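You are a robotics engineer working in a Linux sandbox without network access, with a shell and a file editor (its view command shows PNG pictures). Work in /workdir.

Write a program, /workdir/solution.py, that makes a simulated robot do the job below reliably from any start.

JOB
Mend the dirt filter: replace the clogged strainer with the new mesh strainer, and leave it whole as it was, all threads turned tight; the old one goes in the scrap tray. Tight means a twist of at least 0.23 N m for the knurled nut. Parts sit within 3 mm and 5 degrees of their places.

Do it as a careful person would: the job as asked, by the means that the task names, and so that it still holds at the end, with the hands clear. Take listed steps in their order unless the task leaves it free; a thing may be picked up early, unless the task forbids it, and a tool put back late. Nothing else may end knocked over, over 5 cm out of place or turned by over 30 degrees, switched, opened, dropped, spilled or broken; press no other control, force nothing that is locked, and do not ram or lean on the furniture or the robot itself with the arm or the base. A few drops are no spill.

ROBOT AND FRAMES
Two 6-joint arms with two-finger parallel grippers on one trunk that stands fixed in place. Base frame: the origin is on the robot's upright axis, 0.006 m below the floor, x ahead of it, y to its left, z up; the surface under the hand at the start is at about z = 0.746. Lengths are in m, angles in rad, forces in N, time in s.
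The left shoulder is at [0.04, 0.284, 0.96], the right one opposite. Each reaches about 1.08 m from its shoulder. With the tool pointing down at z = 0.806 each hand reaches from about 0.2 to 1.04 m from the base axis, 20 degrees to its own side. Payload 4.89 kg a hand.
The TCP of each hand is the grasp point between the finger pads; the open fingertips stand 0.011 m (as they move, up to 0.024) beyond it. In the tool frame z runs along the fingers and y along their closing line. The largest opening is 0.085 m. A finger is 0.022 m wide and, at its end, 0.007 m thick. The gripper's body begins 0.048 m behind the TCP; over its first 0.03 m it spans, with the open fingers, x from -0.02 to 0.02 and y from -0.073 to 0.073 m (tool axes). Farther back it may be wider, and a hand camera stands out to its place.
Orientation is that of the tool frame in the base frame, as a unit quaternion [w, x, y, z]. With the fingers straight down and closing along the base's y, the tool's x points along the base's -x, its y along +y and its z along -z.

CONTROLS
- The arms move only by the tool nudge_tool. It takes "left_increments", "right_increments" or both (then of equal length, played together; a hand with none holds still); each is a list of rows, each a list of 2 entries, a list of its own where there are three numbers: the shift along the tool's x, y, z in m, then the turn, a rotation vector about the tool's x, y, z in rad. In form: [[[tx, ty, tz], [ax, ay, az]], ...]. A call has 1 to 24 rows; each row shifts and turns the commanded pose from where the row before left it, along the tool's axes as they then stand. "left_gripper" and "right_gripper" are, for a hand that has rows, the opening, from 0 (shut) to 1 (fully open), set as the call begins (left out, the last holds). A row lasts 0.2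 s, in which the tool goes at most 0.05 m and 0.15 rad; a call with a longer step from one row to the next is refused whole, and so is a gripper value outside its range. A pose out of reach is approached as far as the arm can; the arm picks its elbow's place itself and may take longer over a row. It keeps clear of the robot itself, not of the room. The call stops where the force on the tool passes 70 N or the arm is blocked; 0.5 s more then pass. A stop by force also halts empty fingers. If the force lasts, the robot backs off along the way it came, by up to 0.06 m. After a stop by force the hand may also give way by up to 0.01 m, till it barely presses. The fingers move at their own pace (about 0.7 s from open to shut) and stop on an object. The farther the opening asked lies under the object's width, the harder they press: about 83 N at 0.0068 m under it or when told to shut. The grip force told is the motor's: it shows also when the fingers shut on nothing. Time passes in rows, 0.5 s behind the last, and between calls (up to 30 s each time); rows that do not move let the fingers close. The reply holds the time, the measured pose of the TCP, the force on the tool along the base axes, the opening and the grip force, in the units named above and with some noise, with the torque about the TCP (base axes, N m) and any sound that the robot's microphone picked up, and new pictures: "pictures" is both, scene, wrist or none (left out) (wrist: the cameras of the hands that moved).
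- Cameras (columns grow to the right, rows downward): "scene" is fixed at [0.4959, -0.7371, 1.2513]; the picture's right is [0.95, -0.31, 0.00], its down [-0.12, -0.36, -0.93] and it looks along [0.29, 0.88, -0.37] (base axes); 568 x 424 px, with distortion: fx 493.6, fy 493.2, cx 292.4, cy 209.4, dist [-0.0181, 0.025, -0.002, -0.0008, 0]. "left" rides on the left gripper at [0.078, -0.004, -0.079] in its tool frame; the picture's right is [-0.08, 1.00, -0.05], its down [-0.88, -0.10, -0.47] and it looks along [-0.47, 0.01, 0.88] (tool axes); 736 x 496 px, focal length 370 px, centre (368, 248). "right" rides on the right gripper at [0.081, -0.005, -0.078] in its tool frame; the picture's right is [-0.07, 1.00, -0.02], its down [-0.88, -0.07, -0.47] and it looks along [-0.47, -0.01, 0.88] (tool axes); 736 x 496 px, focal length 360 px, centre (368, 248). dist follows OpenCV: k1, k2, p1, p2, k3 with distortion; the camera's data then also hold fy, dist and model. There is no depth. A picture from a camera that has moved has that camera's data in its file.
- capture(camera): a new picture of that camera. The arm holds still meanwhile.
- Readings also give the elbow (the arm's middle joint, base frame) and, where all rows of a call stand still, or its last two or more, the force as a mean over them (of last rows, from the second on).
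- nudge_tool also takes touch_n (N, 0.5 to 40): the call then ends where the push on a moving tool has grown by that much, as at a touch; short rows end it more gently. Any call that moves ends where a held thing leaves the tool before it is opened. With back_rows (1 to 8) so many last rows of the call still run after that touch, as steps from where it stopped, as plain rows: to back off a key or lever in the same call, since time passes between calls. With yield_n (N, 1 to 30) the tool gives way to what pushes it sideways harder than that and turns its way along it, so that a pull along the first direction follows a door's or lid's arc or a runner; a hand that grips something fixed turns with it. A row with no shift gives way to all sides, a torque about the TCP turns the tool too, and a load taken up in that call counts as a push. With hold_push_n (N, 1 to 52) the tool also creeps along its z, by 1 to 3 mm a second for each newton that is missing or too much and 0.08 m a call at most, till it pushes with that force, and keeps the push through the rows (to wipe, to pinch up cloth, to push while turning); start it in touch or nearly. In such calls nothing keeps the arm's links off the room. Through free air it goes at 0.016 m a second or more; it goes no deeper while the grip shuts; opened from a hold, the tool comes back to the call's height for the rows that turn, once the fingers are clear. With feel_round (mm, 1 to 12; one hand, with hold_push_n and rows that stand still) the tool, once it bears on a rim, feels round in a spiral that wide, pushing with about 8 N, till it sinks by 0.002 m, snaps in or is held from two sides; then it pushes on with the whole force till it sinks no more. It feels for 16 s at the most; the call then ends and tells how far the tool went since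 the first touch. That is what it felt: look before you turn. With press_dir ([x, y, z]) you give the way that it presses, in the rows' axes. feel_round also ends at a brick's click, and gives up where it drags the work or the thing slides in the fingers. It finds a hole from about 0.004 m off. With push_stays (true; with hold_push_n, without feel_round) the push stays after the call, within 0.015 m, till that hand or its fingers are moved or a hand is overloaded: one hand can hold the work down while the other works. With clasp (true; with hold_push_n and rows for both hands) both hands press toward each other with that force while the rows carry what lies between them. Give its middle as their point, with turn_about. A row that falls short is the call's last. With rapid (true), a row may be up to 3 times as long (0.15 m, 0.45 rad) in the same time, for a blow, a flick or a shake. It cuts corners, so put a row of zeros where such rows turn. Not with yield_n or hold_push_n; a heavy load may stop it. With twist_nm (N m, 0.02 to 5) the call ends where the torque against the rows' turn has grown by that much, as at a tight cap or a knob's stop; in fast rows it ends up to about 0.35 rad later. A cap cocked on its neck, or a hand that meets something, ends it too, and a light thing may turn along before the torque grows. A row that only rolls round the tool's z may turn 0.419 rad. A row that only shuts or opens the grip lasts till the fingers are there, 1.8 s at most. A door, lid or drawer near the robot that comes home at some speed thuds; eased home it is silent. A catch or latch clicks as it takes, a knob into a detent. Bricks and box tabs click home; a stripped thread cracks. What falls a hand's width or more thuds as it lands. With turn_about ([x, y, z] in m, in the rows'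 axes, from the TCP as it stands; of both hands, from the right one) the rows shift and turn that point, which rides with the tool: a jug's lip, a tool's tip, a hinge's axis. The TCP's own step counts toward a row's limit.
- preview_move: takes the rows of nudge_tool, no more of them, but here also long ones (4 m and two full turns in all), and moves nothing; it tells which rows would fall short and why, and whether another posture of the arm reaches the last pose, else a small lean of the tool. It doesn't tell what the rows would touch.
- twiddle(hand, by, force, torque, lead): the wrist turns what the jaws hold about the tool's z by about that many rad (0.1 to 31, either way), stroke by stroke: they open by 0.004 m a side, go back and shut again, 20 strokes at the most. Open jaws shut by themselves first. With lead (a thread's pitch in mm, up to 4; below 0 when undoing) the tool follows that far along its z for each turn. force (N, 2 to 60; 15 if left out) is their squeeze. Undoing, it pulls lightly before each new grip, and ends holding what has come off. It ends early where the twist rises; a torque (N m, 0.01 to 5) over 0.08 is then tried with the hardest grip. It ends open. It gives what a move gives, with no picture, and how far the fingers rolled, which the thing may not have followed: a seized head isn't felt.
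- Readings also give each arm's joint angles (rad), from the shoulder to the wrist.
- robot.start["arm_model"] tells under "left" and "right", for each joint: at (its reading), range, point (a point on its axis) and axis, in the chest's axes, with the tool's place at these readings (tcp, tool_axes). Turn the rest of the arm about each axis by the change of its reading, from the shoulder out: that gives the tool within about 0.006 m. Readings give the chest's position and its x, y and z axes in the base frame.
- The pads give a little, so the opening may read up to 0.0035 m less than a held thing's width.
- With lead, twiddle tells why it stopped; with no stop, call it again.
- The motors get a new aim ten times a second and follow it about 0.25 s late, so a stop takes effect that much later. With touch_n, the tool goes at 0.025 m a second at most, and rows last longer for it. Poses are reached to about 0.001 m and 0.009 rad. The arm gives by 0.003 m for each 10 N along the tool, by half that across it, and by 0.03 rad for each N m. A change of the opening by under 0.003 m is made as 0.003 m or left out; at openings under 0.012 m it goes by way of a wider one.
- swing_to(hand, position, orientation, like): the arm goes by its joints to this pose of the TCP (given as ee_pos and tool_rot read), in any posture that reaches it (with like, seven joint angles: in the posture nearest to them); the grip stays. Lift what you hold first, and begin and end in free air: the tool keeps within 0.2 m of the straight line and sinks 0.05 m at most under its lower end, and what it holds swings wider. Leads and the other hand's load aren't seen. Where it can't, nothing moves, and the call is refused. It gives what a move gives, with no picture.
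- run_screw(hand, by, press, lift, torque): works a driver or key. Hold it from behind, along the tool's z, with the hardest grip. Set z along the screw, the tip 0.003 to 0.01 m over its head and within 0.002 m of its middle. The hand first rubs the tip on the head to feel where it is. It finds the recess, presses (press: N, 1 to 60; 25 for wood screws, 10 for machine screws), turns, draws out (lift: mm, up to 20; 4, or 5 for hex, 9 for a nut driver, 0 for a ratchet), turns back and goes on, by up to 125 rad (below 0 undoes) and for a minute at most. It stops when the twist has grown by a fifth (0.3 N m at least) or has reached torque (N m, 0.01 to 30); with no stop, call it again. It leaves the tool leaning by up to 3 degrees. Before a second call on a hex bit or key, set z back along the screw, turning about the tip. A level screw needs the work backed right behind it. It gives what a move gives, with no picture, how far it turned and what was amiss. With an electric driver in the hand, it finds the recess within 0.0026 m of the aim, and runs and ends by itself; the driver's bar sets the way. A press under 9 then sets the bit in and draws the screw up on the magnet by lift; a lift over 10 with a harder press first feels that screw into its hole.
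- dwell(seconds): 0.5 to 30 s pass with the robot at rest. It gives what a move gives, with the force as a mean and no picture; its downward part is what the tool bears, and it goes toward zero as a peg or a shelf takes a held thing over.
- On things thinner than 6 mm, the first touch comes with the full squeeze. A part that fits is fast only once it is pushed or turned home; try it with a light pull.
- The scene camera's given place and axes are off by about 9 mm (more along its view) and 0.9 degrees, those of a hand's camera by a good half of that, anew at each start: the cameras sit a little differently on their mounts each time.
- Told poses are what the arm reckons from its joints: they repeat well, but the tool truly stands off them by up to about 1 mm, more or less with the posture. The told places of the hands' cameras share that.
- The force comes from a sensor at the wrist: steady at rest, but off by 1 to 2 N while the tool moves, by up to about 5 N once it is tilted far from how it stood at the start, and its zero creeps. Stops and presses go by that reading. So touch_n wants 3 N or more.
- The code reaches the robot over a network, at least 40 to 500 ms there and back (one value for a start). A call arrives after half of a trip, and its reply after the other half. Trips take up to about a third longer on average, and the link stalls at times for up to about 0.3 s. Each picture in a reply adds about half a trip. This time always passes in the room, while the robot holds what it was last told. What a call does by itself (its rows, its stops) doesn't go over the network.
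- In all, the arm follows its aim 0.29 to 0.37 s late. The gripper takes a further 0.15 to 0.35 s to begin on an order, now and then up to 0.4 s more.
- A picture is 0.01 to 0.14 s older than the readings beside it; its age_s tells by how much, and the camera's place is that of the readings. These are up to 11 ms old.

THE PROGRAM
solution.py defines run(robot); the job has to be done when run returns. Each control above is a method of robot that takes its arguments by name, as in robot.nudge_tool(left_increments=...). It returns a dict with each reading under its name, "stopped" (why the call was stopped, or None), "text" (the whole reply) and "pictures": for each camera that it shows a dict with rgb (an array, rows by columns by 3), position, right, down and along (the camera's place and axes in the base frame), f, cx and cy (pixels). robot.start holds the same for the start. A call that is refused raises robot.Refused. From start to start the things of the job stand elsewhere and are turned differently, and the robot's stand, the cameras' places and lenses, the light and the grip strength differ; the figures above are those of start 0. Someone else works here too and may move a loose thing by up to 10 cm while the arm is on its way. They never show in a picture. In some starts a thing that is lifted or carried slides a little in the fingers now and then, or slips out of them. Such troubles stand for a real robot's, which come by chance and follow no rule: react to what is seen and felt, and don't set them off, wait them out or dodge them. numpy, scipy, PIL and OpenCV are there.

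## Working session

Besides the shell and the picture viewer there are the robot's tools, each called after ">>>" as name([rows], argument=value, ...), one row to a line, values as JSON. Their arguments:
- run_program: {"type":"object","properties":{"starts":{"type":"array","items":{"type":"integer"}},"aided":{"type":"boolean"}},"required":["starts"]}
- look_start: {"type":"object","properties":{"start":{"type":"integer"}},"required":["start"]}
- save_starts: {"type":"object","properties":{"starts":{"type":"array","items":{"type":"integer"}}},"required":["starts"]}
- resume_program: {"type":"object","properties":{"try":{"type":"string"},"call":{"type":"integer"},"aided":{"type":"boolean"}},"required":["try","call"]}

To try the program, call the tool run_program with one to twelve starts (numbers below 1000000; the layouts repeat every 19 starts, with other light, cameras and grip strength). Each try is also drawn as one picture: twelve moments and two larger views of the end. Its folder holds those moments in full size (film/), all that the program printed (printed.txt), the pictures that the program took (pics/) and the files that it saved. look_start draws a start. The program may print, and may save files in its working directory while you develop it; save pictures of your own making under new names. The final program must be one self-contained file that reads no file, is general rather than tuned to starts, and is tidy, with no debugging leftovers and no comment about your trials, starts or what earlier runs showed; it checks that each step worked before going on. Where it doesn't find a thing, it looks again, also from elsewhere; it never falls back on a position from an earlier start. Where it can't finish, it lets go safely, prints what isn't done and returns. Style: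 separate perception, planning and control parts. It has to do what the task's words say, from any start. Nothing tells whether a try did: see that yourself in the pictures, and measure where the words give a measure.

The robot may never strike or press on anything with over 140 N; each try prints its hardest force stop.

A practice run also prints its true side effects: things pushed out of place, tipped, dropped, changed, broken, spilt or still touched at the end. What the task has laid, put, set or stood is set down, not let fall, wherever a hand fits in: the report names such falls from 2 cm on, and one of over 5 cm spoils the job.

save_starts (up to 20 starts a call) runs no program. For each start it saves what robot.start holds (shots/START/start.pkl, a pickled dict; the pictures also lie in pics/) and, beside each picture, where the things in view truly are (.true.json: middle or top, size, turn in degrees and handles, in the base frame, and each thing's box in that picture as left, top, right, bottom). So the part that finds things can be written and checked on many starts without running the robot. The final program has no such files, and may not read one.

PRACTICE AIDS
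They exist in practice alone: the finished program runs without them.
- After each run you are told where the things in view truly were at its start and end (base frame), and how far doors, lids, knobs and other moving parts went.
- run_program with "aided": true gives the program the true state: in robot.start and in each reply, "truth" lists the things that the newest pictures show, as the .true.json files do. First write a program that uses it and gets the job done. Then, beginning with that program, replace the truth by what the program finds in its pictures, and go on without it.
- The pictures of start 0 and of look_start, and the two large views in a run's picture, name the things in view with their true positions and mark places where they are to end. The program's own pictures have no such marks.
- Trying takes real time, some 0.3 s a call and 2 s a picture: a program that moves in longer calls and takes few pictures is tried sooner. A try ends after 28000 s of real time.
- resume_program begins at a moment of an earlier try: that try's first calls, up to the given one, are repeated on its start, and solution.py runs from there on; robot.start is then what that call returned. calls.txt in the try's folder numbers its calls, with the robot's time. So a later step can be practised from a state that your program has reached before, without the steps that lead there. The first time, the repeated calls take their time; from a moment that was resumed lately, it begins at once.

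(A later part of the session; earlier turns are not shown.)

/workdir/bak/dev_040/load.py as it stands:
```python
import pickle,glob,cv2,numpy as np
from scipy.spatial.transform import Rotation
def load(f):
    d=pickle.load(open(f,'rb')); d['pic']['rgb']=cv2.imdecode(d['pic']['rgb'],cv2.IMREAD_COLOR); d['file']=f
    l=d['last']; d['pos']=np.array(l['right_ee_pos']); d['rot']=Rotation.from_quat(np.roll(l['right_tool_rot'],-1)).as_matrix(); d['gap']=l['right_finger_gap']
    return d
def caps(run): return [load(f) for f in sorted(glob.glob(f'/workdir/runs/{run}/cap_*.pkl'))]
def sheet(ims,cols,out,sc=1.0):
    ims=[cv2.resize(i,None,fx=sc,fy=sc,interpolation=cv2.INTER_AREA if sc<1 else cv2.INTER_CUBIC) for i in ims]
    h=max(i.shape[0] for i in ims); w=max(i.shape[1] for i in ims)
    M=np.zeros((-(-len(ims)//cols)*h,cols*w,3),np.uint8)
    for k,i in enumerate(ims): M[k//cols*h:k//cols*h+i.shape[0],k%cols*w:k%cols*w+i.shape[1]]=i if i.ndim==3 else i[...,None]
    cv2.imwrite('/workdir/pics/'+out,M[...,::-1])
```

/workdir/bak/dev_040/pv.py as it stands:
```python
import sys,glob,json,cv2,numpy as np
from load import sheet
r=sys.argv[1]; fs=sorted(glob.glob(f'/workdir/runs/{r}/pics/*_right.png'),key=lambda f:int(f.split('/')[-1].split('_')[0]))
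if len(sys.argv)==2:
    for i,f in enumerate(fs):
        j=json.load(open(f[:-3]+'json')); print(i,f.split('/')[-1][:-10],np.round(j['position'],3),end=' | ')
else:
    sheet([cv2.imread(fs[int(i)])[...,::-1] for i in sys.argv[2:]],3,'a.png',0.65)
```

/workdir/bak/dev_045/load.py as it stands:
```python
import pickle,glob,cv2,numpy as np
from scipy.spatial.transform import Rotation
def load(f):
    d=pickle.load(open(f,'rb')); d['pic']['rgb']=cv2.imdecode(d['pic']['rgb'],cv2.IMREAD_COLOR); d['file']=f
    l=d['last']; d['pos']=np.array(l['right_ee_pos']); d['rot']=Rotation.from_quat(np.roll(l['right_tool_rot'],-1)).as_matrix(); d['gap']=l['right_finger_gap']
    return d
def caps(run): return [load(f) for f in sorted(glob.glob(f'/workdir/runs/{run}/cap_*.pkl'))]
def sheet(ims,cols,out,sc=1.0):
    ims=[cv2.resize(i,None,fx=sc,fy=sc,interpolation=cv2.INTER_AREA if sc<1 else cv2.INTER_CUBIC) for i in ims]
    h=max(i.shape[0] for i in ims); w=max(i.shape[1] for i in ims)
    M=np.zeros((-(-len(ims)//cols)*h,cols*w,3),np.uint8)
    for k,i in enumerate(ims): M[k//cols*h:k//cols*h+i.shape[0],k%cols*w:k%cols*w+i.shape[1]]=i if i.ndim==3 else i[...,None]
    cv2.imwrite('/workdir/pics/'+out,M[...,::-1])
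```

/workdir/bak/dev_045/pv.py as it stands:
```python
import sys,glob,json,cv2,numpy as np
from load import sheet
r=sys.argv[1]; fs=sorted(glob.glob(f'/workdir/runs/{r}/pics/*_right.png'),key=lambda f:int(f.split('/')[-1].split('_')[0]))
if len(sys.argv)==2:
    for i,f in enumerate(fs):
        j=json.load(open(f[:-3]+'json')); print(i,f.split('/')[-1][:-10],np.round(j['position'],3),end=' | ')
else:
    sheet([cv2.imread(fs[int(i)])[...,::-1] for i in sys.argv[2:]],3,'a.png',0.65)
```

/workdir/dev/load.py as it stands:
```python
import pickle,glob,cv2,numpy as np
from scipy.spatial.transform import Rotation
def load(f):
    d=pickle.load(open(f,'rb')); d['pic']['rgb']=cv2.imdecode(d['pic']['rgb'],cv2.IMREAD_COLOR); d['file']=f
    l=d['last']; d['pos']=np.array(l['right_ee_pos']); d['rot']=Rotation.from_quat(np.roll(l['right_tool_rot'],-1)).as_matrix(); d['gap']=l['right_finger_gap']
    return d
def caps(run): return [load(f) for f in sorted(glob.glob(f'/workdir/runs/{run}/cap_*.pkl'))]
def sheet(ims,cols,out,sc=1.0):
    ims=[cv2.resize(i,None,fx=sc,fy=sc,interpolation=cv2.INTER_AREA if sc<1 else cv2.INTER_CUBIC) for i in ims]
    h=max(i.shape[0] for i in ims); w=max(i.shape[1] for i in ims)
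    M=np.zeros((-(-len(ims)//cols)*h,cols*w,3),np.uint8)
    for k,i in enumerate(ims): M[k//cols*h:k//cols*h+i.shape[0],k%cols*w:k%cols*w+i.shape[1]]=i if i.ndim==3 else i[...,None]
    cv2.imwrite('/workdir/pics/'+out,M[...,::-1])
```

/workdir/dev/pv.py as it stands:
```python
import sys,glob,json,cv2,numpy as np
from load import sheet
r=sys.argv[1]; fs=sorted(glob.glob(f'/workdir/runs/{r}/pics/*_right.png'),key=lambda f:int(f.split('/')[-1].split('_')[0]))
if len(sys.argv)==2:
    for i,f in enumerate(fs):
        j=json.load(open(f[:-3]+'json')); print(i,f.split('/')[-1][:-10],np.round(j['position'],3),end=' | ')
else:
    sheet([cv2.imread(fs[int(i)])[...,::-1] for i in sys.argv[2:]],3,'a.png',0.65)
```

View /workdir/runs/046_start89/film.png

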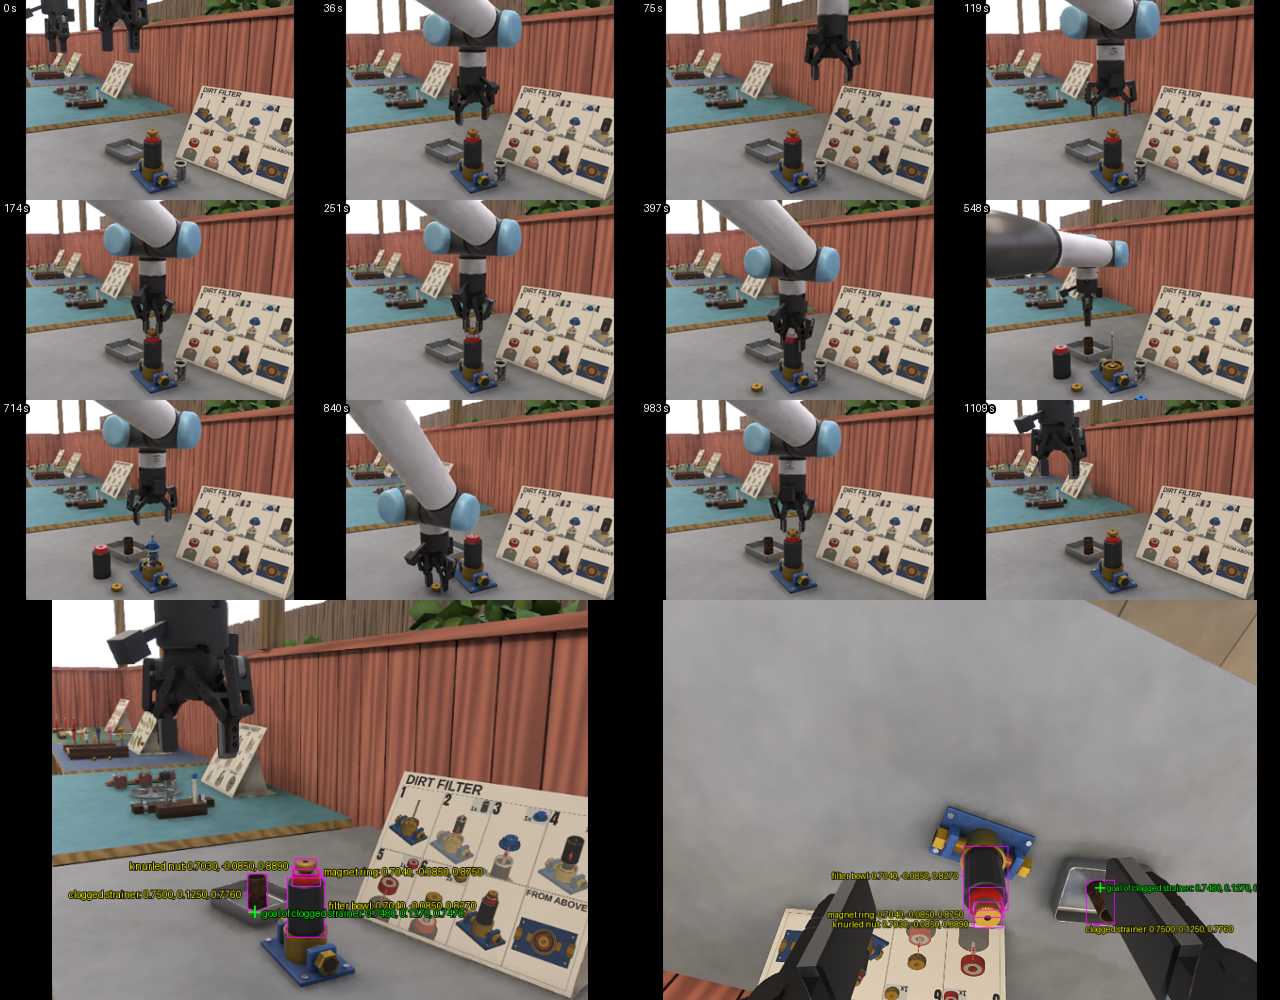

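View /workdir/runs/046_start90/film.png

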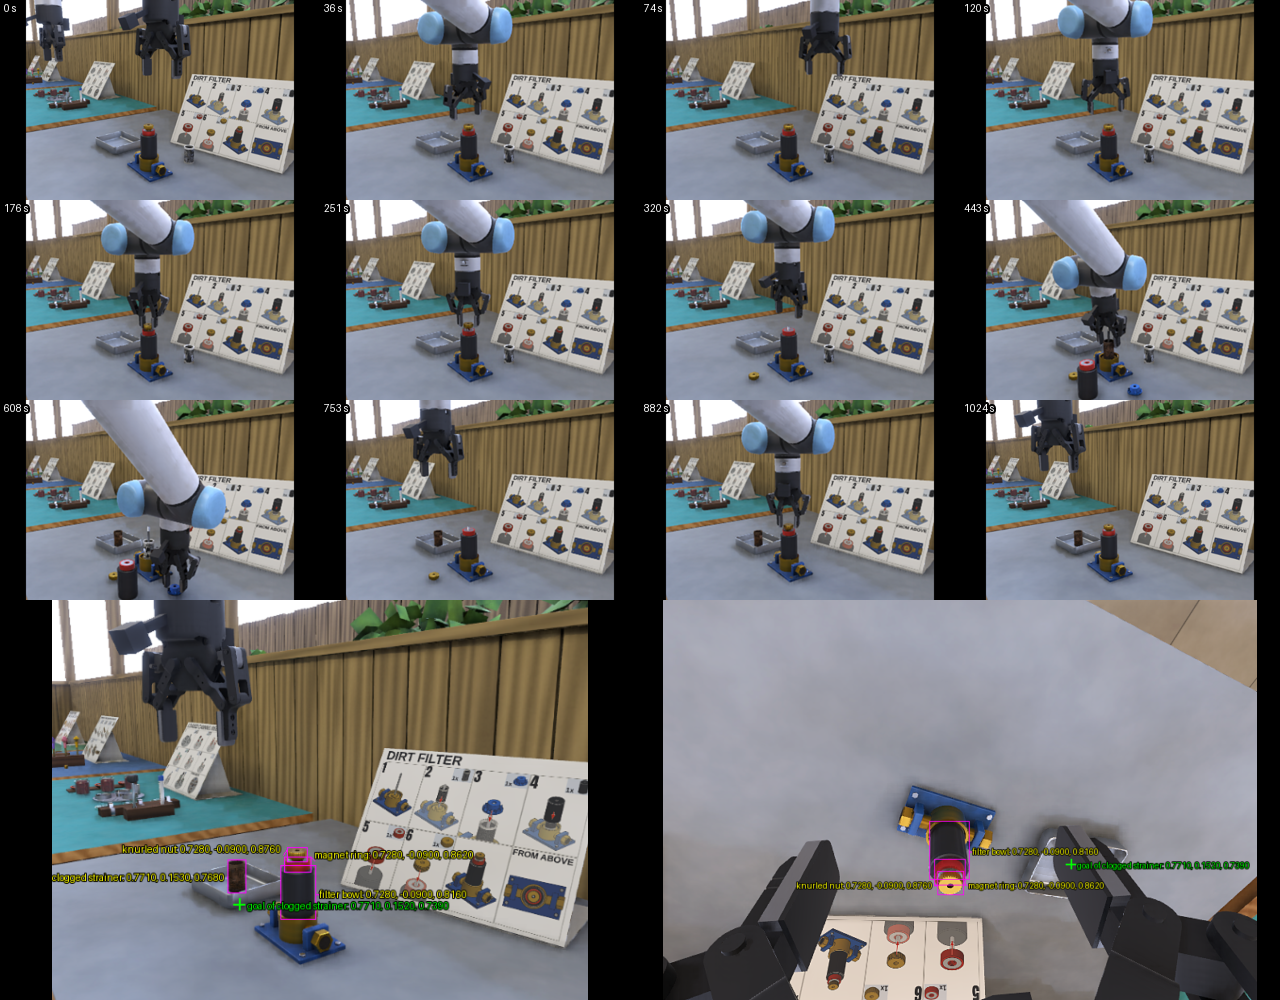

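View /workdir/runs/046_start92/film.png

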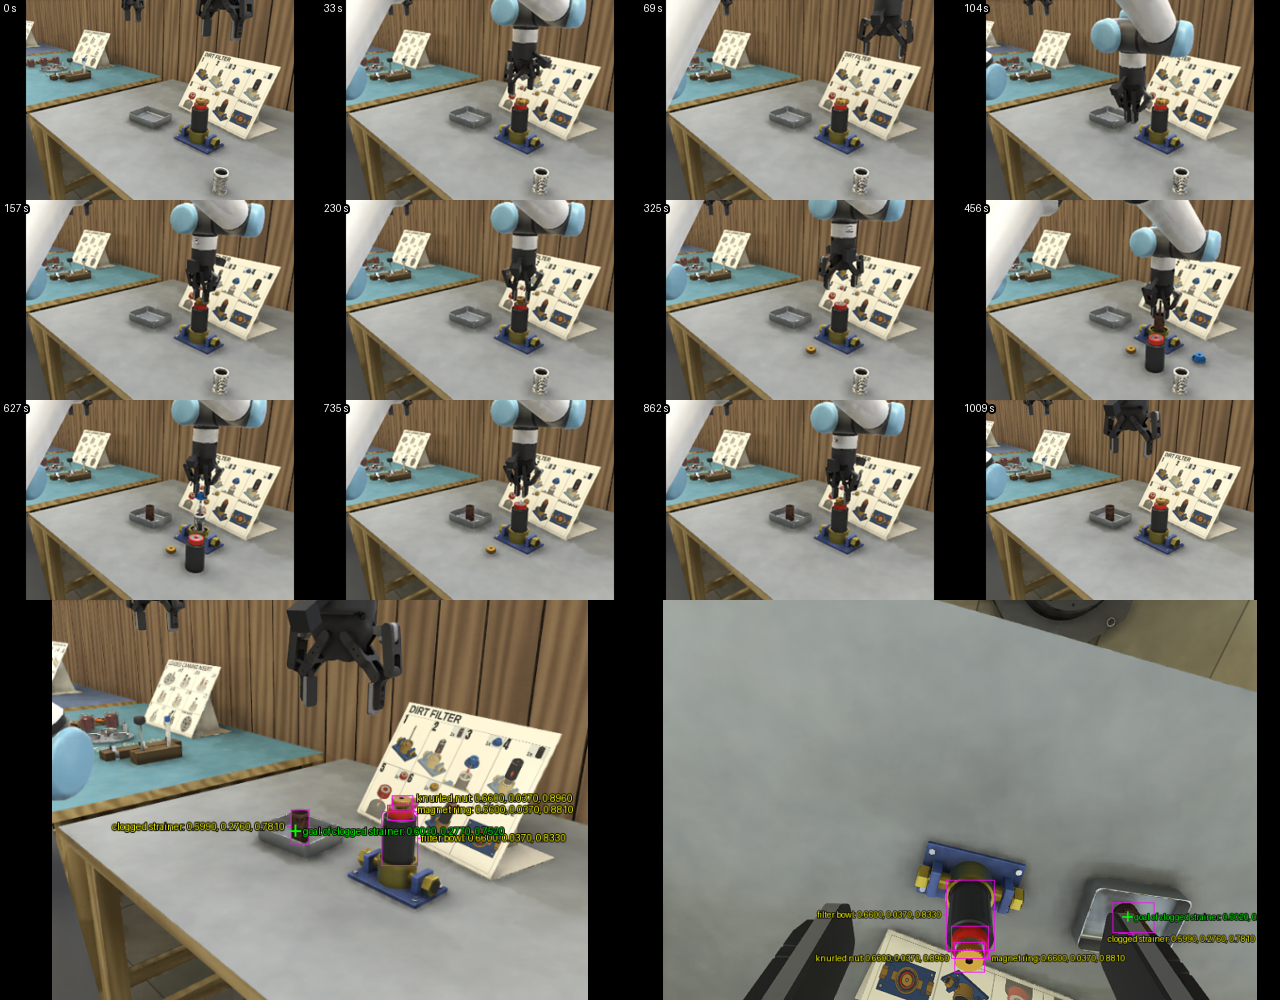

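View /workdir/runs/046_start88/film.png

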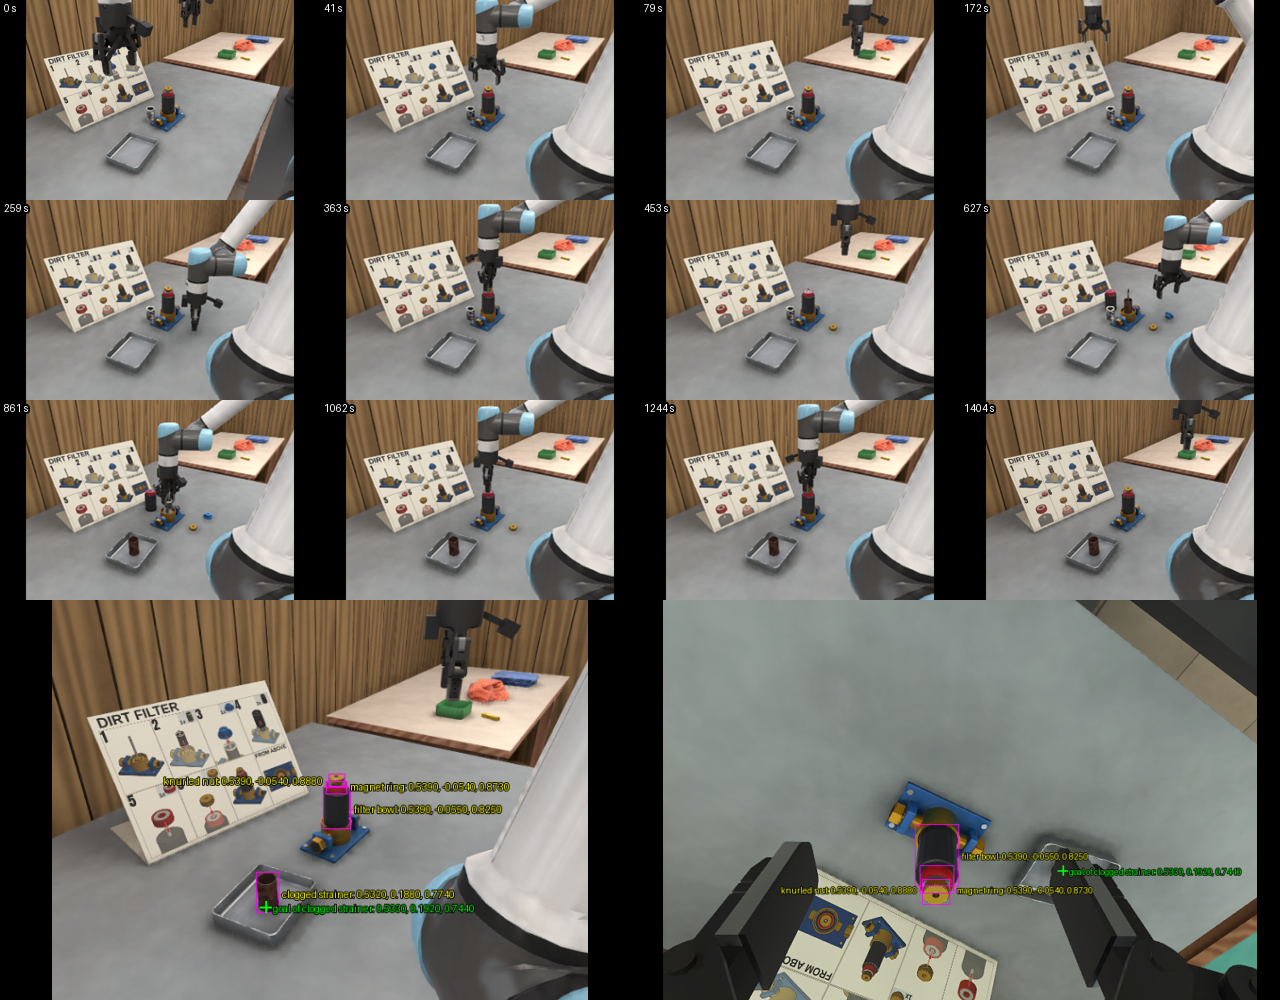

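```bash
cd /workdir/dev; python3 pv.py 046_start88 | tr '|' '\n' | sed -n 25,140p | tr '\n' '|' | tr -s ' '
```

```text
 24 102 [ 0.559 -0.331 1.142] | 25 105 [ 0.764 -0.37 1.142] | 26 109 [ 0.687 -0.073 0.988] | 27 114 [0.612 0.087 0.956] | 28 117 [ 0.511 -0.057 0.988] | 29 126 [ 0.351 -0.14 1.143] | 30 131 [0.569 0.017 1.02 ] | 31 135 [ 0.469 -0.086 1.021] | 32 188 [ 0.616 -0.047 0.996] | 33 194 [ 0.478 -0.098 0.927] | 34 210 [ 0.35 -0.14 1.143] | 35 215 [0.569 0.017 1.019] | 36 219 [ 0.469 -0.086 1.019] | 37 226 [ 0.47 -0.086 0.94 ] | 38 231 [ 0.588 -0.127 0.907] | 39 242 [ 0.351 -0.14 1.144] | 40 246 [0.569 0.017 1.018] | 41 250 [ 0.469 -0.086 1.018] | 42 259 [ 0.47 -0.087 0.955] | 43 268 [ 0.469 -0.086 1.015] | 44 278 [0.569 0.017 1.019] | 45 282 [ 0.47 -0.087 1.018] | 46 285 [ 0.263 -0.063 1.143] | 47 289 [ 0.252 -0.191 1.142] | 48 292 [ 0.421 -0.266 1.143] | 49 295 [ 0.478 -0.214 0.953] | 50 300 [ 0.404 -0.054 0.952] | 51 303 [ 0.302 -0.199 0.952] | 52 307 [ 0.399 -0.131 0.984] | 53 310 [ 0.398 -0.131 0.924] | 54 313 [ 0.398 -0.132 0.879] | 55 319 [ 0.398 -0.132 0.88 ] | 56 323 [ 0.439 -0.261 0.805] | 57 333 [ 0.479 -0.208 0.955] | 58 338 [ 0.404 -0.048 0.952] | 59 341 [ 0.302 -0.192 0.953] | 60 344 [ 0.352 -0.14 1.142] | 61 348 [0.57 0.017 1.018] | 62 353 [ 0.47 -0.086 1.019] | 63 359 [ 0.469 -0.086 0.931] | 64 364 [0.463 0.155 0.903] | 65 375 [0.617 0.13 0.956] | 66 379 [0.543 0.29 0.953] | 67 382 [0.44 0.146 0.953] | 68 385 [0.355 0.249 1.143] | 69 388 [0.308 0.085 1.144] | 70 391 [0.512 0.046 1.143] | 71 395 [ 0.351 -0.139 1.144] | 72 398 [0.533 0.009 0.976] | 73 401 [0.532 0.009 0.934] | 74 404 [0.532 0.009 0.888] | 75 409 [0.533 0.009 0.888] | 76 413 [ 0.467 -0.027 1.051] | 77 416 [ 0.467 -0.028 1.047] | 78 427 [0.568 0.018 1.018] | 79 431 [ 0.468 -0.086 1.019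] | 80 439 [ 0.351 -0.138 1.144] | 81 442 [ 0.329 -0.193 0.959] | 82 446 [ 0.329 -0.193 0.904] | 83 449 [ 0.329 -0.193 0.859] | 84 457 [ 0.331 -0.194 0.859] | 85 461 [ 0.47 -0.086 1.021] | 86 464 [ 0.47 -0.086 1.018] | 87 475 [0.568 0.017 1.018] | 88 479 [ 0.469 -0.087 1.018] | 89 487 [ 0.351 -0.139 1.143] | 90 490 [ 0.589 -0.128 0.952] | 91 493 [ 0.588 -0.127 0.943] | 92 496 [ 0.589 -0.128 0.897] | 93 501 [ 0.588 -0.128 0.897] | 94 506 [ 0.469 -0.087 1.061] | 95 509 [ 0.469 -0.087 1.058] | 96 521 [0.569 0.017 1.019] | 97 525 [ 0.469 -0.086 1.019] | 98 534 [ 0.352 -0.139 1.143] | 99 537 [ 0.349 -0.081 0.957] | 100 540 [ 0.349 -0.081 0.894] | 101 544 [0.24 0.014 1.142] | 102 547 [ 0.193 -0.15 1.143] | 103 550 [ 0.397 -0.19 1.143] | 104 553 [ 0.443 -0.089 0.954] | 105 557 [0.37 0.071 0.954] | 106 561 [ 0.267 -0.073 0.954] | 107 564 [ 0.351 -0.14 1.143] | 108 567 [ 0.291 -0.063 0.957] | 109 570 [ 0.291 -0.063 0.895] | 110 573 [ 0.291 -0.063 0.85 ] | 111 579 [ 0.29 -0.064 0.85 ] | 112 584 [ 0.617 -0.047 1.012] | 113 588 [ 0.616 -0.048 1.009] | 114 651 [0.569 0.016 1.02 ] | 115 655 [ 0.468 -0.088 1.019] | 116 663 [ 0.35 -0.141 1.142] | 117 666 [0.617 0.128 0.955] | 118 671 [0.544 0.289 0.955] | 119 674 [0.441 0.146 0.954] | 
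```

```bash
cd /workdir/dev; ./dg.sh 045_start86 'search|closer|table|scale|calib' 260 | head -30; cat dg.sh; cat load.py; cat debug.py | head -80
```

```text
[31 49s] calib [ 0.635 -0.004 0.903] 0.151 [ 1.2 -4.7 3.3 -2.7 6.2 -2.8]
[34 57s] calib [ 0.635 -0.004 0.904 ] 0.151 [(0.001), (-0.003), (0.003), (0.001), (0.005), (-0.001)]
[34 57s] scale 1.075
[44 71s] search new strainer ([0.828, 0.143, 0.759]), ([0.8 , 0.203, 0.564])) 0.380 ERR [ 92.9 107.2 -7.8] tilt 56/0
[55 121s] closer new strainer ([0.827, 0.111, 0.743]), ([-0.071, 0.982, 0.174])) 0.303 ERR [ 91.1 75.6 -23.8] tilt 80/0
[64 145s] search new strainer ([0.876, 0.067, 0.886]), ([0.694, 0.196, 0.692])) 0.431 ERR [140.5 31.9 119.2] tilt 46/0
[75 181s] closer new strainer ([0.874 , 0.047, 0.911]), ([ 0.448, -0.202 , 0.870])) 0.293 ERR [138. 11.9 144.6] tilt 29/0
[84 205s] search new strainer ([ 0.793, -0.048, 0.792]), ([0.535, 0.027, 0.844])) 0.803 ERR [ 57.2 -84.3 25.8] tilt 32/0
[94 238s] closer new strainer ([0.831, 0.014, 0.766]), ([0., 0., 1.])) 0.155 ERR [ 95.7 -21.5 -0.6] tilt 0/0
[103 260s] search new strainer ([0.733, 0.04 , 0.765]), ([-0.009, -0.037, 0.999])) 0.831 ERR [-2.4 4. -1.7] tilt 2/0
[113 285s] closer new strainer ([0.735, 0.036, 0.766]), ([0., 0., 1.])) 0.969 ERR [-0.7 0.1 -0.6] tilt 0/0
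[117 295s] table 0.735 0.734 1.066 Block(foot=array([0.594, 0.233, 0.735]), heading=(0.321), half=array([0.058, 0.083]), height=0.03, rounding=0.0) Block(foot=array([ 0.923, -0.041, 0.735]), heading=(0.034), half=array([0.1 , 0.245]), height=(0.28), rounding=0
[311 678s] closer old strainer ([0.595, 0.233, 0.771]), ([-0.000, -0.000, 1. ])) 0.967 ERR [-0.5 0.4 0.4] tilt 0/0
[577 1186s] closer old strainer ([0.595, 0.233, 0.770]), ([-0.001, 0.002, 1. ])) 0.955 ERR [-0.6 0.4 -0.3] tilt 0/0
#!/bin/bash
# dg.sh run [grep]
sed 's/np.float64//g; s/Place(middle=array//; s/axis=array//; s/  */ /g; s/\(\.[0-9][0-9][0-9]\)[0-9]*/\1/g' /workdir/runs/$1/dbg.txt | grep -E "${2:-.}" | cut -c1-${3:-150}
import pickle,glob,cv2,numpy as np
from scipy.spatial.transform import Rotation
def load(f):
    d=pickle.load(open(f,'rb')); d['pic']['rgb']=cv2.imdecode(d['pic']['rgb'],cv2.IMREAD_COLOR); d['file']=f
    l=d['last']; d['pos']=np.array(l['right_ee_pos']); d['rot']=Rotation.from_quat(np.roll(l['right_tool_rot'],-1)).as_matrix(); d['gap']=l['right_finger_gap']
    return d
def caps(run): return [load(f) for f in sorted(glob.glob(f'/workdir/runs/{run}/cap_*.pkl'))]
def sheet(ims,cols,out,sc=1.0):
    ims=[cv2.resize(i,None,fx=sc,fy=sc,interpolation=cv2.INTER_AREA if sc<1 else cv2.INTER_CUBIC) for i in ims]
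    h=max(i.shape[0] for i in ims); w=max(i.shape[1] for i in ims)
    M=np.zeros((-(-len(ims)//cols)*h,cols*w,3),np.uint8)
    for k,i in enumerate(ims): M[k//cols*h:k//cols*h+i.shape[0],k%cols*w:k%cols*w+i.shape[1]]=i if i.ndim==3 else i[...,None]
    cv2.imwrite('/workdir/pics/'+out,M[...,::-1])


import pickle as _pk, time as _time
class _Spy:
    """dev only: logs truth and saves pictures with the tool pose"""
    def __init__(s, robot):
        s.r=robot; s.start=dict(robot.start); s.Refused=robot.Refused; s.n=0; s.T={}; s.log=[]
        if 'right_ee_pos' not in s.start or 'arm_model' not in s.start:
            s.start.update({k:v for k,v in robot.dwell(seconds=0.5).items() if k!='pictures'}); s.start.setdefault('arm_model',_ARM_MODEL)
        s.last=s.start; s.upd(s.start); s.drops=0; s.rng=np.random.default_rng(int(abs(sum(s.start['right_ee_pos']))*1e4)+int(robot.start['pictures']['right']['rgb'].sum()) if robot.start.get('pictures',{}).get('right') else 1)
    def upd(s,r):
        for t in r.get('truth') or []:
            if 'centre' in t:
                o=s.T.get(t['name']); s.T[t['name']]=t=dict(t,n=s.n)
                if o and np.linalg.norm(np.subtract(o['centre'],t['centre']))>0.004 and not o.get('held'):
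                    DBG('JUMP',t['name'],'since',o['n'],o['centre'],'->',t['centre'],t['tilt'])
                t['held']=s.last['right_grip_force']>3 and np.linalg.norm(np.subtract(t['centre'],s.last['right_ee_pos']))<0.07
    def cpu(s):
        import resource
        d=_time.process_time()-getattr(s,'t0',_time.process_time())
        if d>8: DBG('  CPU',d,'rss MB',resource.getrusage(resource.RUSAGE_SELF).ru_maxrss//1024)
    def nudge_tool(s,**k):
        s.cpu()
        rows=k.get('right_increments'); w=JOB and JOB.world
        if DROP and rows and w and w.held and len(k)==1 and s.drops<DROP['max'] and s.last['right_grip_force']>3:
            for i,row in enumerate(rows):
                if np.linalg.norm(row[0])>0.008 and s.rng.random()<DROP.get(w.held,DROP['p']):
                    s.drops+=1
                    if i: s.r.nudge_tool(right_increments=rows[:i]); s.n+=1
                    r=dict(s.r.nudge_tool(right_increments=rows[i:i+3],right_gripper=min(1,(s.last['right_finger_gap']+0.009)/0.0853))); s.n+=1
                    r['stopped']='INJECTED: the held thing left the tool; the commanded pose is now the measured one'
                    s.last=r; s.t0=_time.process_time(); DBG('DROP',w.held,np.subtract(r['right_ee_pos'],w.foot)); return r
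        r=s.r.nudge_tool(**k); s.last=r; s.n+=1; s.t0=_time.process_time()
        st=r['stopped'] or ''
        if r.get('heard') or (st and 'as was asked' not in st and 'amount asked' not in st) or 'out of reach' in r['text']:
            DBG('  !! call',r['right_ee_pos'],st[:90],r.get('heard'),[l[:200] for l in r['text'].split('\n') if 'out of reach' in l])
        s.log.append('%d t%.1f p%s f%s tz%s gap%s %s %s | %s'%(s.n,r['time'],r['right_ee_pos'],r['right_force'],r['right_torque'][2],r['right_finger_gap'],r['right_grip_force'],{a:(b if 'incr' not in a else len(b)) for a,b in k.items()},st[:70]))
        return r
    def dwell(s,**k):
        s.n+=1; s.last=s.r.dwell(**k); return s.last
    def capture(s,**k):
        r=s.r.capture(**k); s.n+=1; s.upd(r)
        p=dict(r['pictures'][k['camera']]); p['rgb']=cv2.imencode('.png',p['rgb'])[1]
        _pk.dump(dict(cam=k['camera'],pic=p,last={a:b for a,b in s.last.items() if a.startswith('right') or a=='time'},truth=dict(s.T),seen=[t['name'] for t in r.get('truth') or []]),open('cap_%04d.pkl'%s.n,'wb'))
        return r
_NAMES={'nut':'knurled nut','ring':'magnet ring','bowl':'filter bowl','insert':'swirl insert','old strainer':'clogged strainer','new strainer':'mesh strainer'}
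def DBG(*a,check=None,quiet=None):
    if quiet: SPY.log[-1]=SPY.log[-1].replace(' | ',quiet+' | '); return
    t=' '.join(('%.4g'%x if isinstance(x,float) else str(x.round(1 if abs(x).max()>1.5 else 4)) if isinstance(x,np.ndarray) else str(x)) for x in a)
    if check and check[1] is not None and _NAMES[check[0]] in SPY.T:
        T=SPY.T[_NAMES[check[0]]]; t+='  ERR %s tilt %.0f/%s'%(((check[1].middle-T['centre'])*1000).round(1),np.degrees(check[1].tilt),T['tilt'])
        if a[0] in ('hold','SLID','in hand'):
            R=Rotation.from_quat(np.roll(SPY.last['right_tool_rot'],-1)).as_matrix(); h=R.T@np.subtract(T['centre'],SPY.last['right_ee_pos'])*1000
            if a[0]!='hold' and (np.abs(h-SPY.h).max()>1.6 or T['tilt']>1): t+=' TRUESLIDE %s'%(h-SPY.h).round(1)
            SPY.h=h
    t='[%d %.0fs] '%(SPY.n,SPY.last['time'])+t
    SPY.log.append('## '+t); open('dbg.txt','a').write(t+'\n')
_run=run
JOB=None
DROP=globals().get('DROP')
_init=Job.__init__
def _job_init(s,r):
    global JOB
    _init(s,r); JOB=s
Job.__init__=_job_init
def run(robot):
    global SPY
    np.set_printoptions(suppress=True,precision=4,linewidth=200)
    SPY=_Spy(robot)
    try: _run(SPY)
    except Exception:
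        import traceback; DBG('CRASH',traceback.format_exc()); raise
    finally:
        import resource; DBG('END cpu',_time.process_time(),'rss MB',resource.getrusage(0).ru_maxrss//1024); open('log.txt','w').write('\n'.join(SPY.log))
_ARM_MODEL= {'left': {'at': [0.14713, -0.02059, 0.00017, 1.63799, 1.61443, 1.56416, 0.15219], 'range': [[-2.96706, 2.96706], [-1.65806, 1.95477], [0.0, 0.0], [0.03491, 2.86234], [-1.15192, 4.76475], [-2.96706, 2.96706], [-3.05433, 3.05433]], 'point': [[0.06, 0.42, 0.0], [0.0398, 0.2835, 0.0], [0.0398, 0.2835, 0.0], [0.0503, 0.4144, 0.4249], [0.4377, 0.357, 0.4066], [0.4191, 0.2314, 0.4066], [0.5176, 0.2161, 0.3063]], 'axis': [[0.0, 0.0, -1.0], [0.1465, 0.9892, 0.0], [0.0, 0.0, 0.0], [0.1465, 0.9892, 0.0], [-0.1465, -0.9892, 0.0], [0.9892, -0.1465, -0.003], [0.004, 0.0061, 1.0]], 'slides': [False, False, False, False, False, False, False], 'tcp': [0.517, 0.2152, 0.1643], 'tool_axes': [[-1.0, -0.0051, 0.004], [-0.0051, 1.0, -0.0061], [-0.004, -0.0061, -1.0]]}, 'right': {'at': [0.00855, 0.13998, 0.0, 1.39557, 1.53694, 1.56957, 0.00942], 'range': [[-2.96706, 2.96706], [-1.65806, 1.95477], [0.0, 0.0], [0.03491, 2.86234], [-1.15192, 4.76475], [-2.96706, 2.96706], [-3.05433, 3.05433]], 'point': [[0.06, -0.42, 0.0], [0.0588, -0.282, 0.0], [0.0588, -0.282, 0.0], [0.1192, -0.4125, 0.4208], [0.511, -0.4091, 0.4346], [0.5099, -0.2821, 0.4346], [0.61, -0.2811, 0.3348]], 'axis': [[0.0, 0.0, 1.0], [-0.0086, 1.0, 0.0], [0.0, 0.0, 0.0], [-0.0086, 1.0, 0.0], [0.0086, -1.0, 0.0], [-1.0, -0.0086, -0.0013], [0.0013, 0.0013, -1.0]], 'slides': [False, False, False, False, False, False, False], 'tcp': [0.6102, -0.281, 0.1927], 'tool_axes': [[-1.0, 0.0009, -0.0013], [0.0009, 1.0, 0.0013], [0.0013, 0.0013, -1.0]]}}
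```

```bash
cd /workdir/dev; python3 pv.py 046_start88 | tr '|' '\n' | sed -n 1,30p | tr '\n' '|' | tr -s ' '; python3 pv.py 046_start88 5 7 8 11 12 13 17 18 19 23 24 25
```

```text
0 000 [ 0.483 -0.28 1.198] | 1 005 [ 0.473 -0.081 1.198] | 2 009 [ 0.445 -0.099 1.045] | 3 013 [ 0.469 -0.116 1.034] | 4 016 [ 0.449 -0.069 1.035] | 5 020 [0.588 0.012 1.011] | 6 024 [0.495 0.006 1.012] | 7 028 [ 0.558 -0.128 1.011] | 8 032 [ 0.622 -0.06 1.012] | 9 036 [ 0.476 -0.086 1.078] | 10 040 [ 0.475 -0.086 1.002] | 11 049 [0.361 0.006 1.142] | 12 053 [ 0.315 -0.159 1.142] | 13 056 [ 0.519 -0.196 1.142] | 14 061 [ 0.893 -0.198 1.126] | 15 066 [ 0.819 -0.038 1.126] | 16 070 [ 0.717 -0.184 1.113] | 17 074 [0.361 0.006 1.142] | 18 077 [ 0.315 -0.158 1.142] | 19 081 [ 0.519 -0.197 1.142] | 20 086 [ 0.888 -0.197 1.126] | 21 091 [ 0.813 -0.037 1.126] | 22 095 [ 0.712 -0.182 1.102] | 23 099 [ 0.605 -0.168 1.142] | 24 102 [ 0.559 -0.331 1.142] | 25 105 [ 0.764 -0.37 1.142] | 26 109 [ 0.687 -0.073 0.988] | 27 114 [0.612 0.087 0.956] | 28 117 [ 0.511 -0.057 0.988] | 29 126 [ 0.351 -0.14 1.143] |
```

View /workdir/pics/a.png

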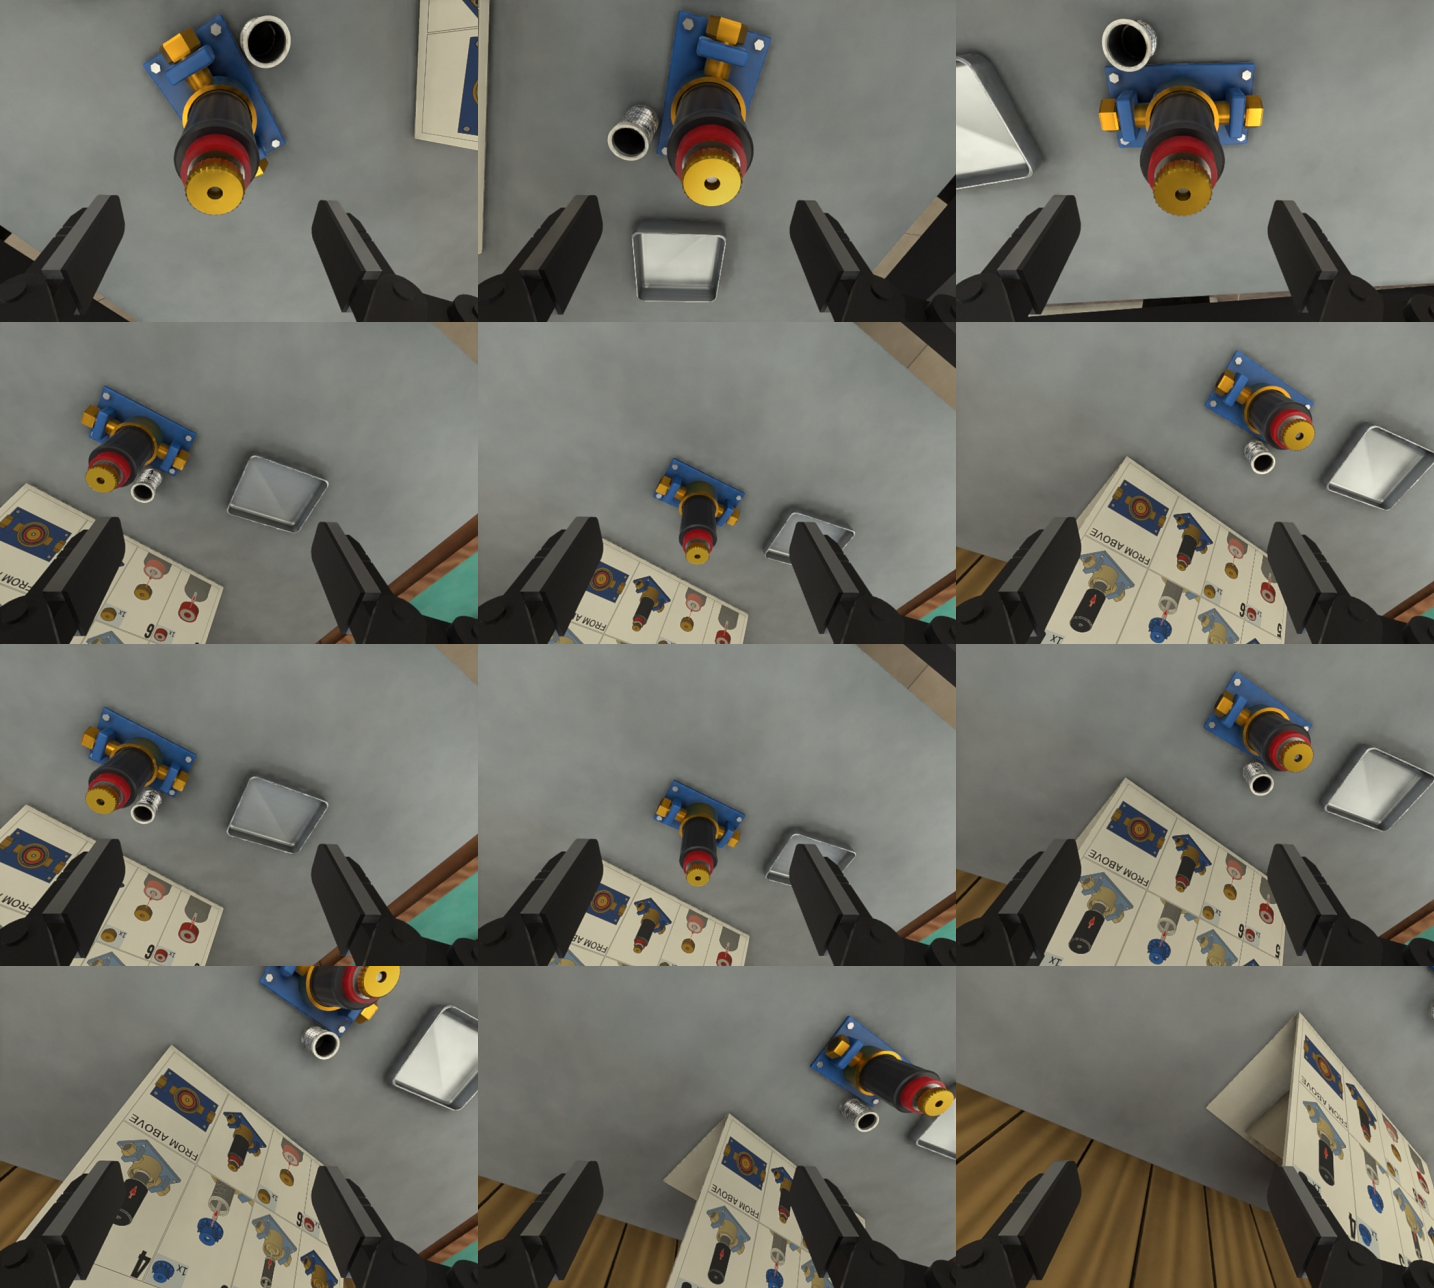

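```bash
cd /workdir/dev; cat t_scene.py; cat lib.py; ls /workdir/runs | tr '\n' ' '; ls /workdir/runs/045_start86/cap_* | head -30 | xargs -n1 basename | tr '\n' ' '; df -h /workdir | tail -1
```

```text
from lib import *
import time
ims=[]
for s in (30,31,28,32,34,36):
    c=caps(f'014_start{s}'); m=Mount(); t0=time.time(); V=[mk(d,m) for d in c]; T=c[5]['truth']; t=T['knurled nut']; tt=at_height(t['centre'],t['foot_top_z'][1])
    print(s,[ (len(nut_tops(v)),round(stack_likeness(v,tt),2)) for v in V[:4]], find_nut_top(V[:2]),find_nut_top(V[:4]),tt)
    top,rms=calibrate(m,V[:13],tt); V=[v.anew() for v in V[:13]]
    foot=at_height(top,T['mesh strainer']['foot_top_z'][0]); sc=(T['magnet ring']['foot_top_z'][1]-foot[2])/0.142
    g=Grid(foot); pl=find_plate(V,foot,sc); lf=find_leaflet(V,g)
    taken=(pl.inset(g.points)>-0.015)|(lf.inset(g.points)>-0.01)
    tr=find_tray(V,g,taken)
    print('  plate',np.degrees(pl.heading)-180,T['filter bowl']['yaw'],'leaf',lf.middle[:2],np.degrees(lf.heading).round(),lf.half,T['leaflet']['centre'],T['leaflet']['yaw']+90)
    print('  tray',tr,T['scrap tray']['centre'],T['scrap tray']['size'])
    sh=SHAPES['new strainer'].scaled(sc)
    sp=colour_spots(sh,V,g,[sh.half],lambda p:(pl.inset(p)<0)&(lf.inset(p)<0),4)
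    p,q=find_standing(sh,V,sp); print('  strainer',(p.middle-T['mesh strainer']['centre'])*1000,round(q,2),len(sp),round(time.time()-t0,1))
    im=np.repeat((g.bare(V)*150).astype(np.uint8)[...,None],3,2)
    for k,o in enumerate((pl,lf,tr)):
        if o: im[...,k]+=(100*(o.inset(g.points)>0)).astype(np.uint8)
    raw=c[12]['pic']['rgb'].copy(); raw[V[12].bare>0]//=np.array([1,2,2],np.uint8)
    for q in V[12].project(foot+(box_corners([-1,1],[-1,1],[1])*[*pl.half,0.008*sc])@turn(UP*pl.heading).T): cv2.circle(raw,tuple(q.round().astype(int).tolist()),3,(255,255,255),-1)
    ims+=[cv2.resize(im[50:250,10:290],(694,496),interpolation=cv2.INTER_NEAREST),raw]
sheet(ims,4,'a.png',0.55)
import glob,os
from load import *
for f in ['p1_model.py','p2a_view.py','p2b_scene.py','kin.py','p3_plan.py']:
    if os.path.exists('/workdir/dev/'+f): exec(compile(open('/workdir/dev/'+f).read(),'/workdir/dev/'+f,'exec'))
np.set_printoptions(suppress=True,precision=4,linewidth=200)
def mk(d,m): return View(d['pic'],m,d['pos'],d['rot'],d['gap'])
def draw(v,items,raw,sc=2):
    im=cv2.resize((raw*(0.6+0.4*v.clear[...,None])+(1-v.clear[...,None])*[0,40,0]).astype(np.uint8),None,fx=sc,fy=sc,interpolation=cv2.INTER_CUBIC)
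    for sh,pl in items:
        p,n,k=visible_edges(sh,pl,v)
        for q,kk in zip(v.project(p),k): cv2.circle(im,tuple(((q+0.5)*sc-0.5).round().astype(int).tolist()),1,[(0,255,0),(0,255,255),(255,0,255)][kk],-1)
    return im
import re
NAMES={'nut':'knurled nut','ring':'magnet ring','bowl':'filter bowl','insert':'swirl insert','old strainer':'clogged strainer','new strainer':'mesh strainer'}
class Run:
    def __init__(s,run):
        s.run=run; s.dbg=open(f'/workdir/runs/{run}/dbg.txt').read().split('\n')
        l=[x for x in s.dbg if 'calib' in x][1]
        s.m=Mount(); s.m.set(np.array([float(x) for x in re.findall(r'float64\((.*?)\)',l)]))
        top=np.array(re.findall(r'calib \[(.*?)\]',l)[0].split(),float)
        t=[x for x in s.dbg if '] table' in x][0].split()
        s.w=World(at_height(top,float(t[3])),float(t[5]))
        s.ns=[int(f[-8:-4]) for f in sorted(glob.glob(f'/workdir/runs/{run}/cap_*.pkl'))]
    def d(s,n): return load(f'/workdir/runs/{s.run}/cap_{n:04d}.pkl')
    def v(s,n):
        d=s.d(n); v=mk(d,s.m); v.d=d; return v
def crop(v,items,centre,half=90,sc=3):
    im=draw(v,items,v.d['pic']['rgb'],sc); c=(v.project(centre)*sc).astype(int)+half*sc
    im=cv2.copyMakeBorder(im,*[half*sc]*4,cv2.BORDER_CONSTANT); c=np.clip(c,half*sc,np.array(im.shape[1::-1])-half*sc)
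    return im[c[1]-half*sc:c[1]+half*sc,c[0]-half*sc:c[0]+half*sc]
002_start0 003_start0 004_start0 005_start0 006_start0 007_start0 008_start0 009_start0 010_start0 011_start0 012_start0 013_start0 014_start28 014_start30 014_start31 014_start32 014_start34 014_start36 015_start21 016_start21 017_start21 018_start21 018_start22 019_start22 020_start22 021_start22 022_start22 023_start21 024_start21 025_start21 026_start21 027_start22 028_start21 029_start22 030_start21 031_start0 031_start21 031_start22 031_start23 032_start21 033_start0 034_start22 034_start23 034_start24 034_start25 034_start26 034_start27 034_start28 034_start29 034_start30 034_start31 034_start34 034_start37 035_start23 035_start24 035_start26 035_start29 035_start30 035_start31 035_start37 036_start38 036_start39 036_start40 036_start41 036_start44 036_start46 036_start47 036_start51 036_start52 036_start53 036_start54 036_start55 037_start40 037_start46 037_start47 038_start57 038_start58 038_start59 038_start60 038_start61 038_start62 038_start63 038_start64 038_start65 038_start66 039_start58 039_start61 039_start65 039_start67 039_start68 039_start69 039_start70 039_start71 039_start72 039_start73 040_start40 041_start67 041_start70 042_start74 042_start75 042_start76 042_start77 043_start75 044_start75 045_start78 045_start79 045_start80 045_start81 045_start82 045_start83 045_start84 045_start85 045_start86 045_start87 046_start88 046_start89 046_start90 046_start91 046_start92 046_start93 046_start94 046_start95 046_start96 046_start97 cap_0004.pkl cap_0007.pkl cap_0010.pkl cap_0013.pkl cap_0016.pkl cap_0019.pkl cap_0022.pkl cap_0025.pkl cap_0028.pkl cap_0031.pkl cap_0038.pkl cap_0041.pkl cap_0044.pkl cap_0048.pkl cap_0052.pkl cap_0055.pkl cap_0058.pkl cap_0061.pkl cap_0064.pkl cap_0068.pkl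 cap_0072.pkl cap_0075.pkl cap_0078.pkl cap_0081.pkl cap_0084.pkl cap_0087.pkl cap_0091.pkl cap_0094.pkl cap_0097.pkl cap_0100.pkl /dev/vda        252G  9.5G   72G  12% /
```

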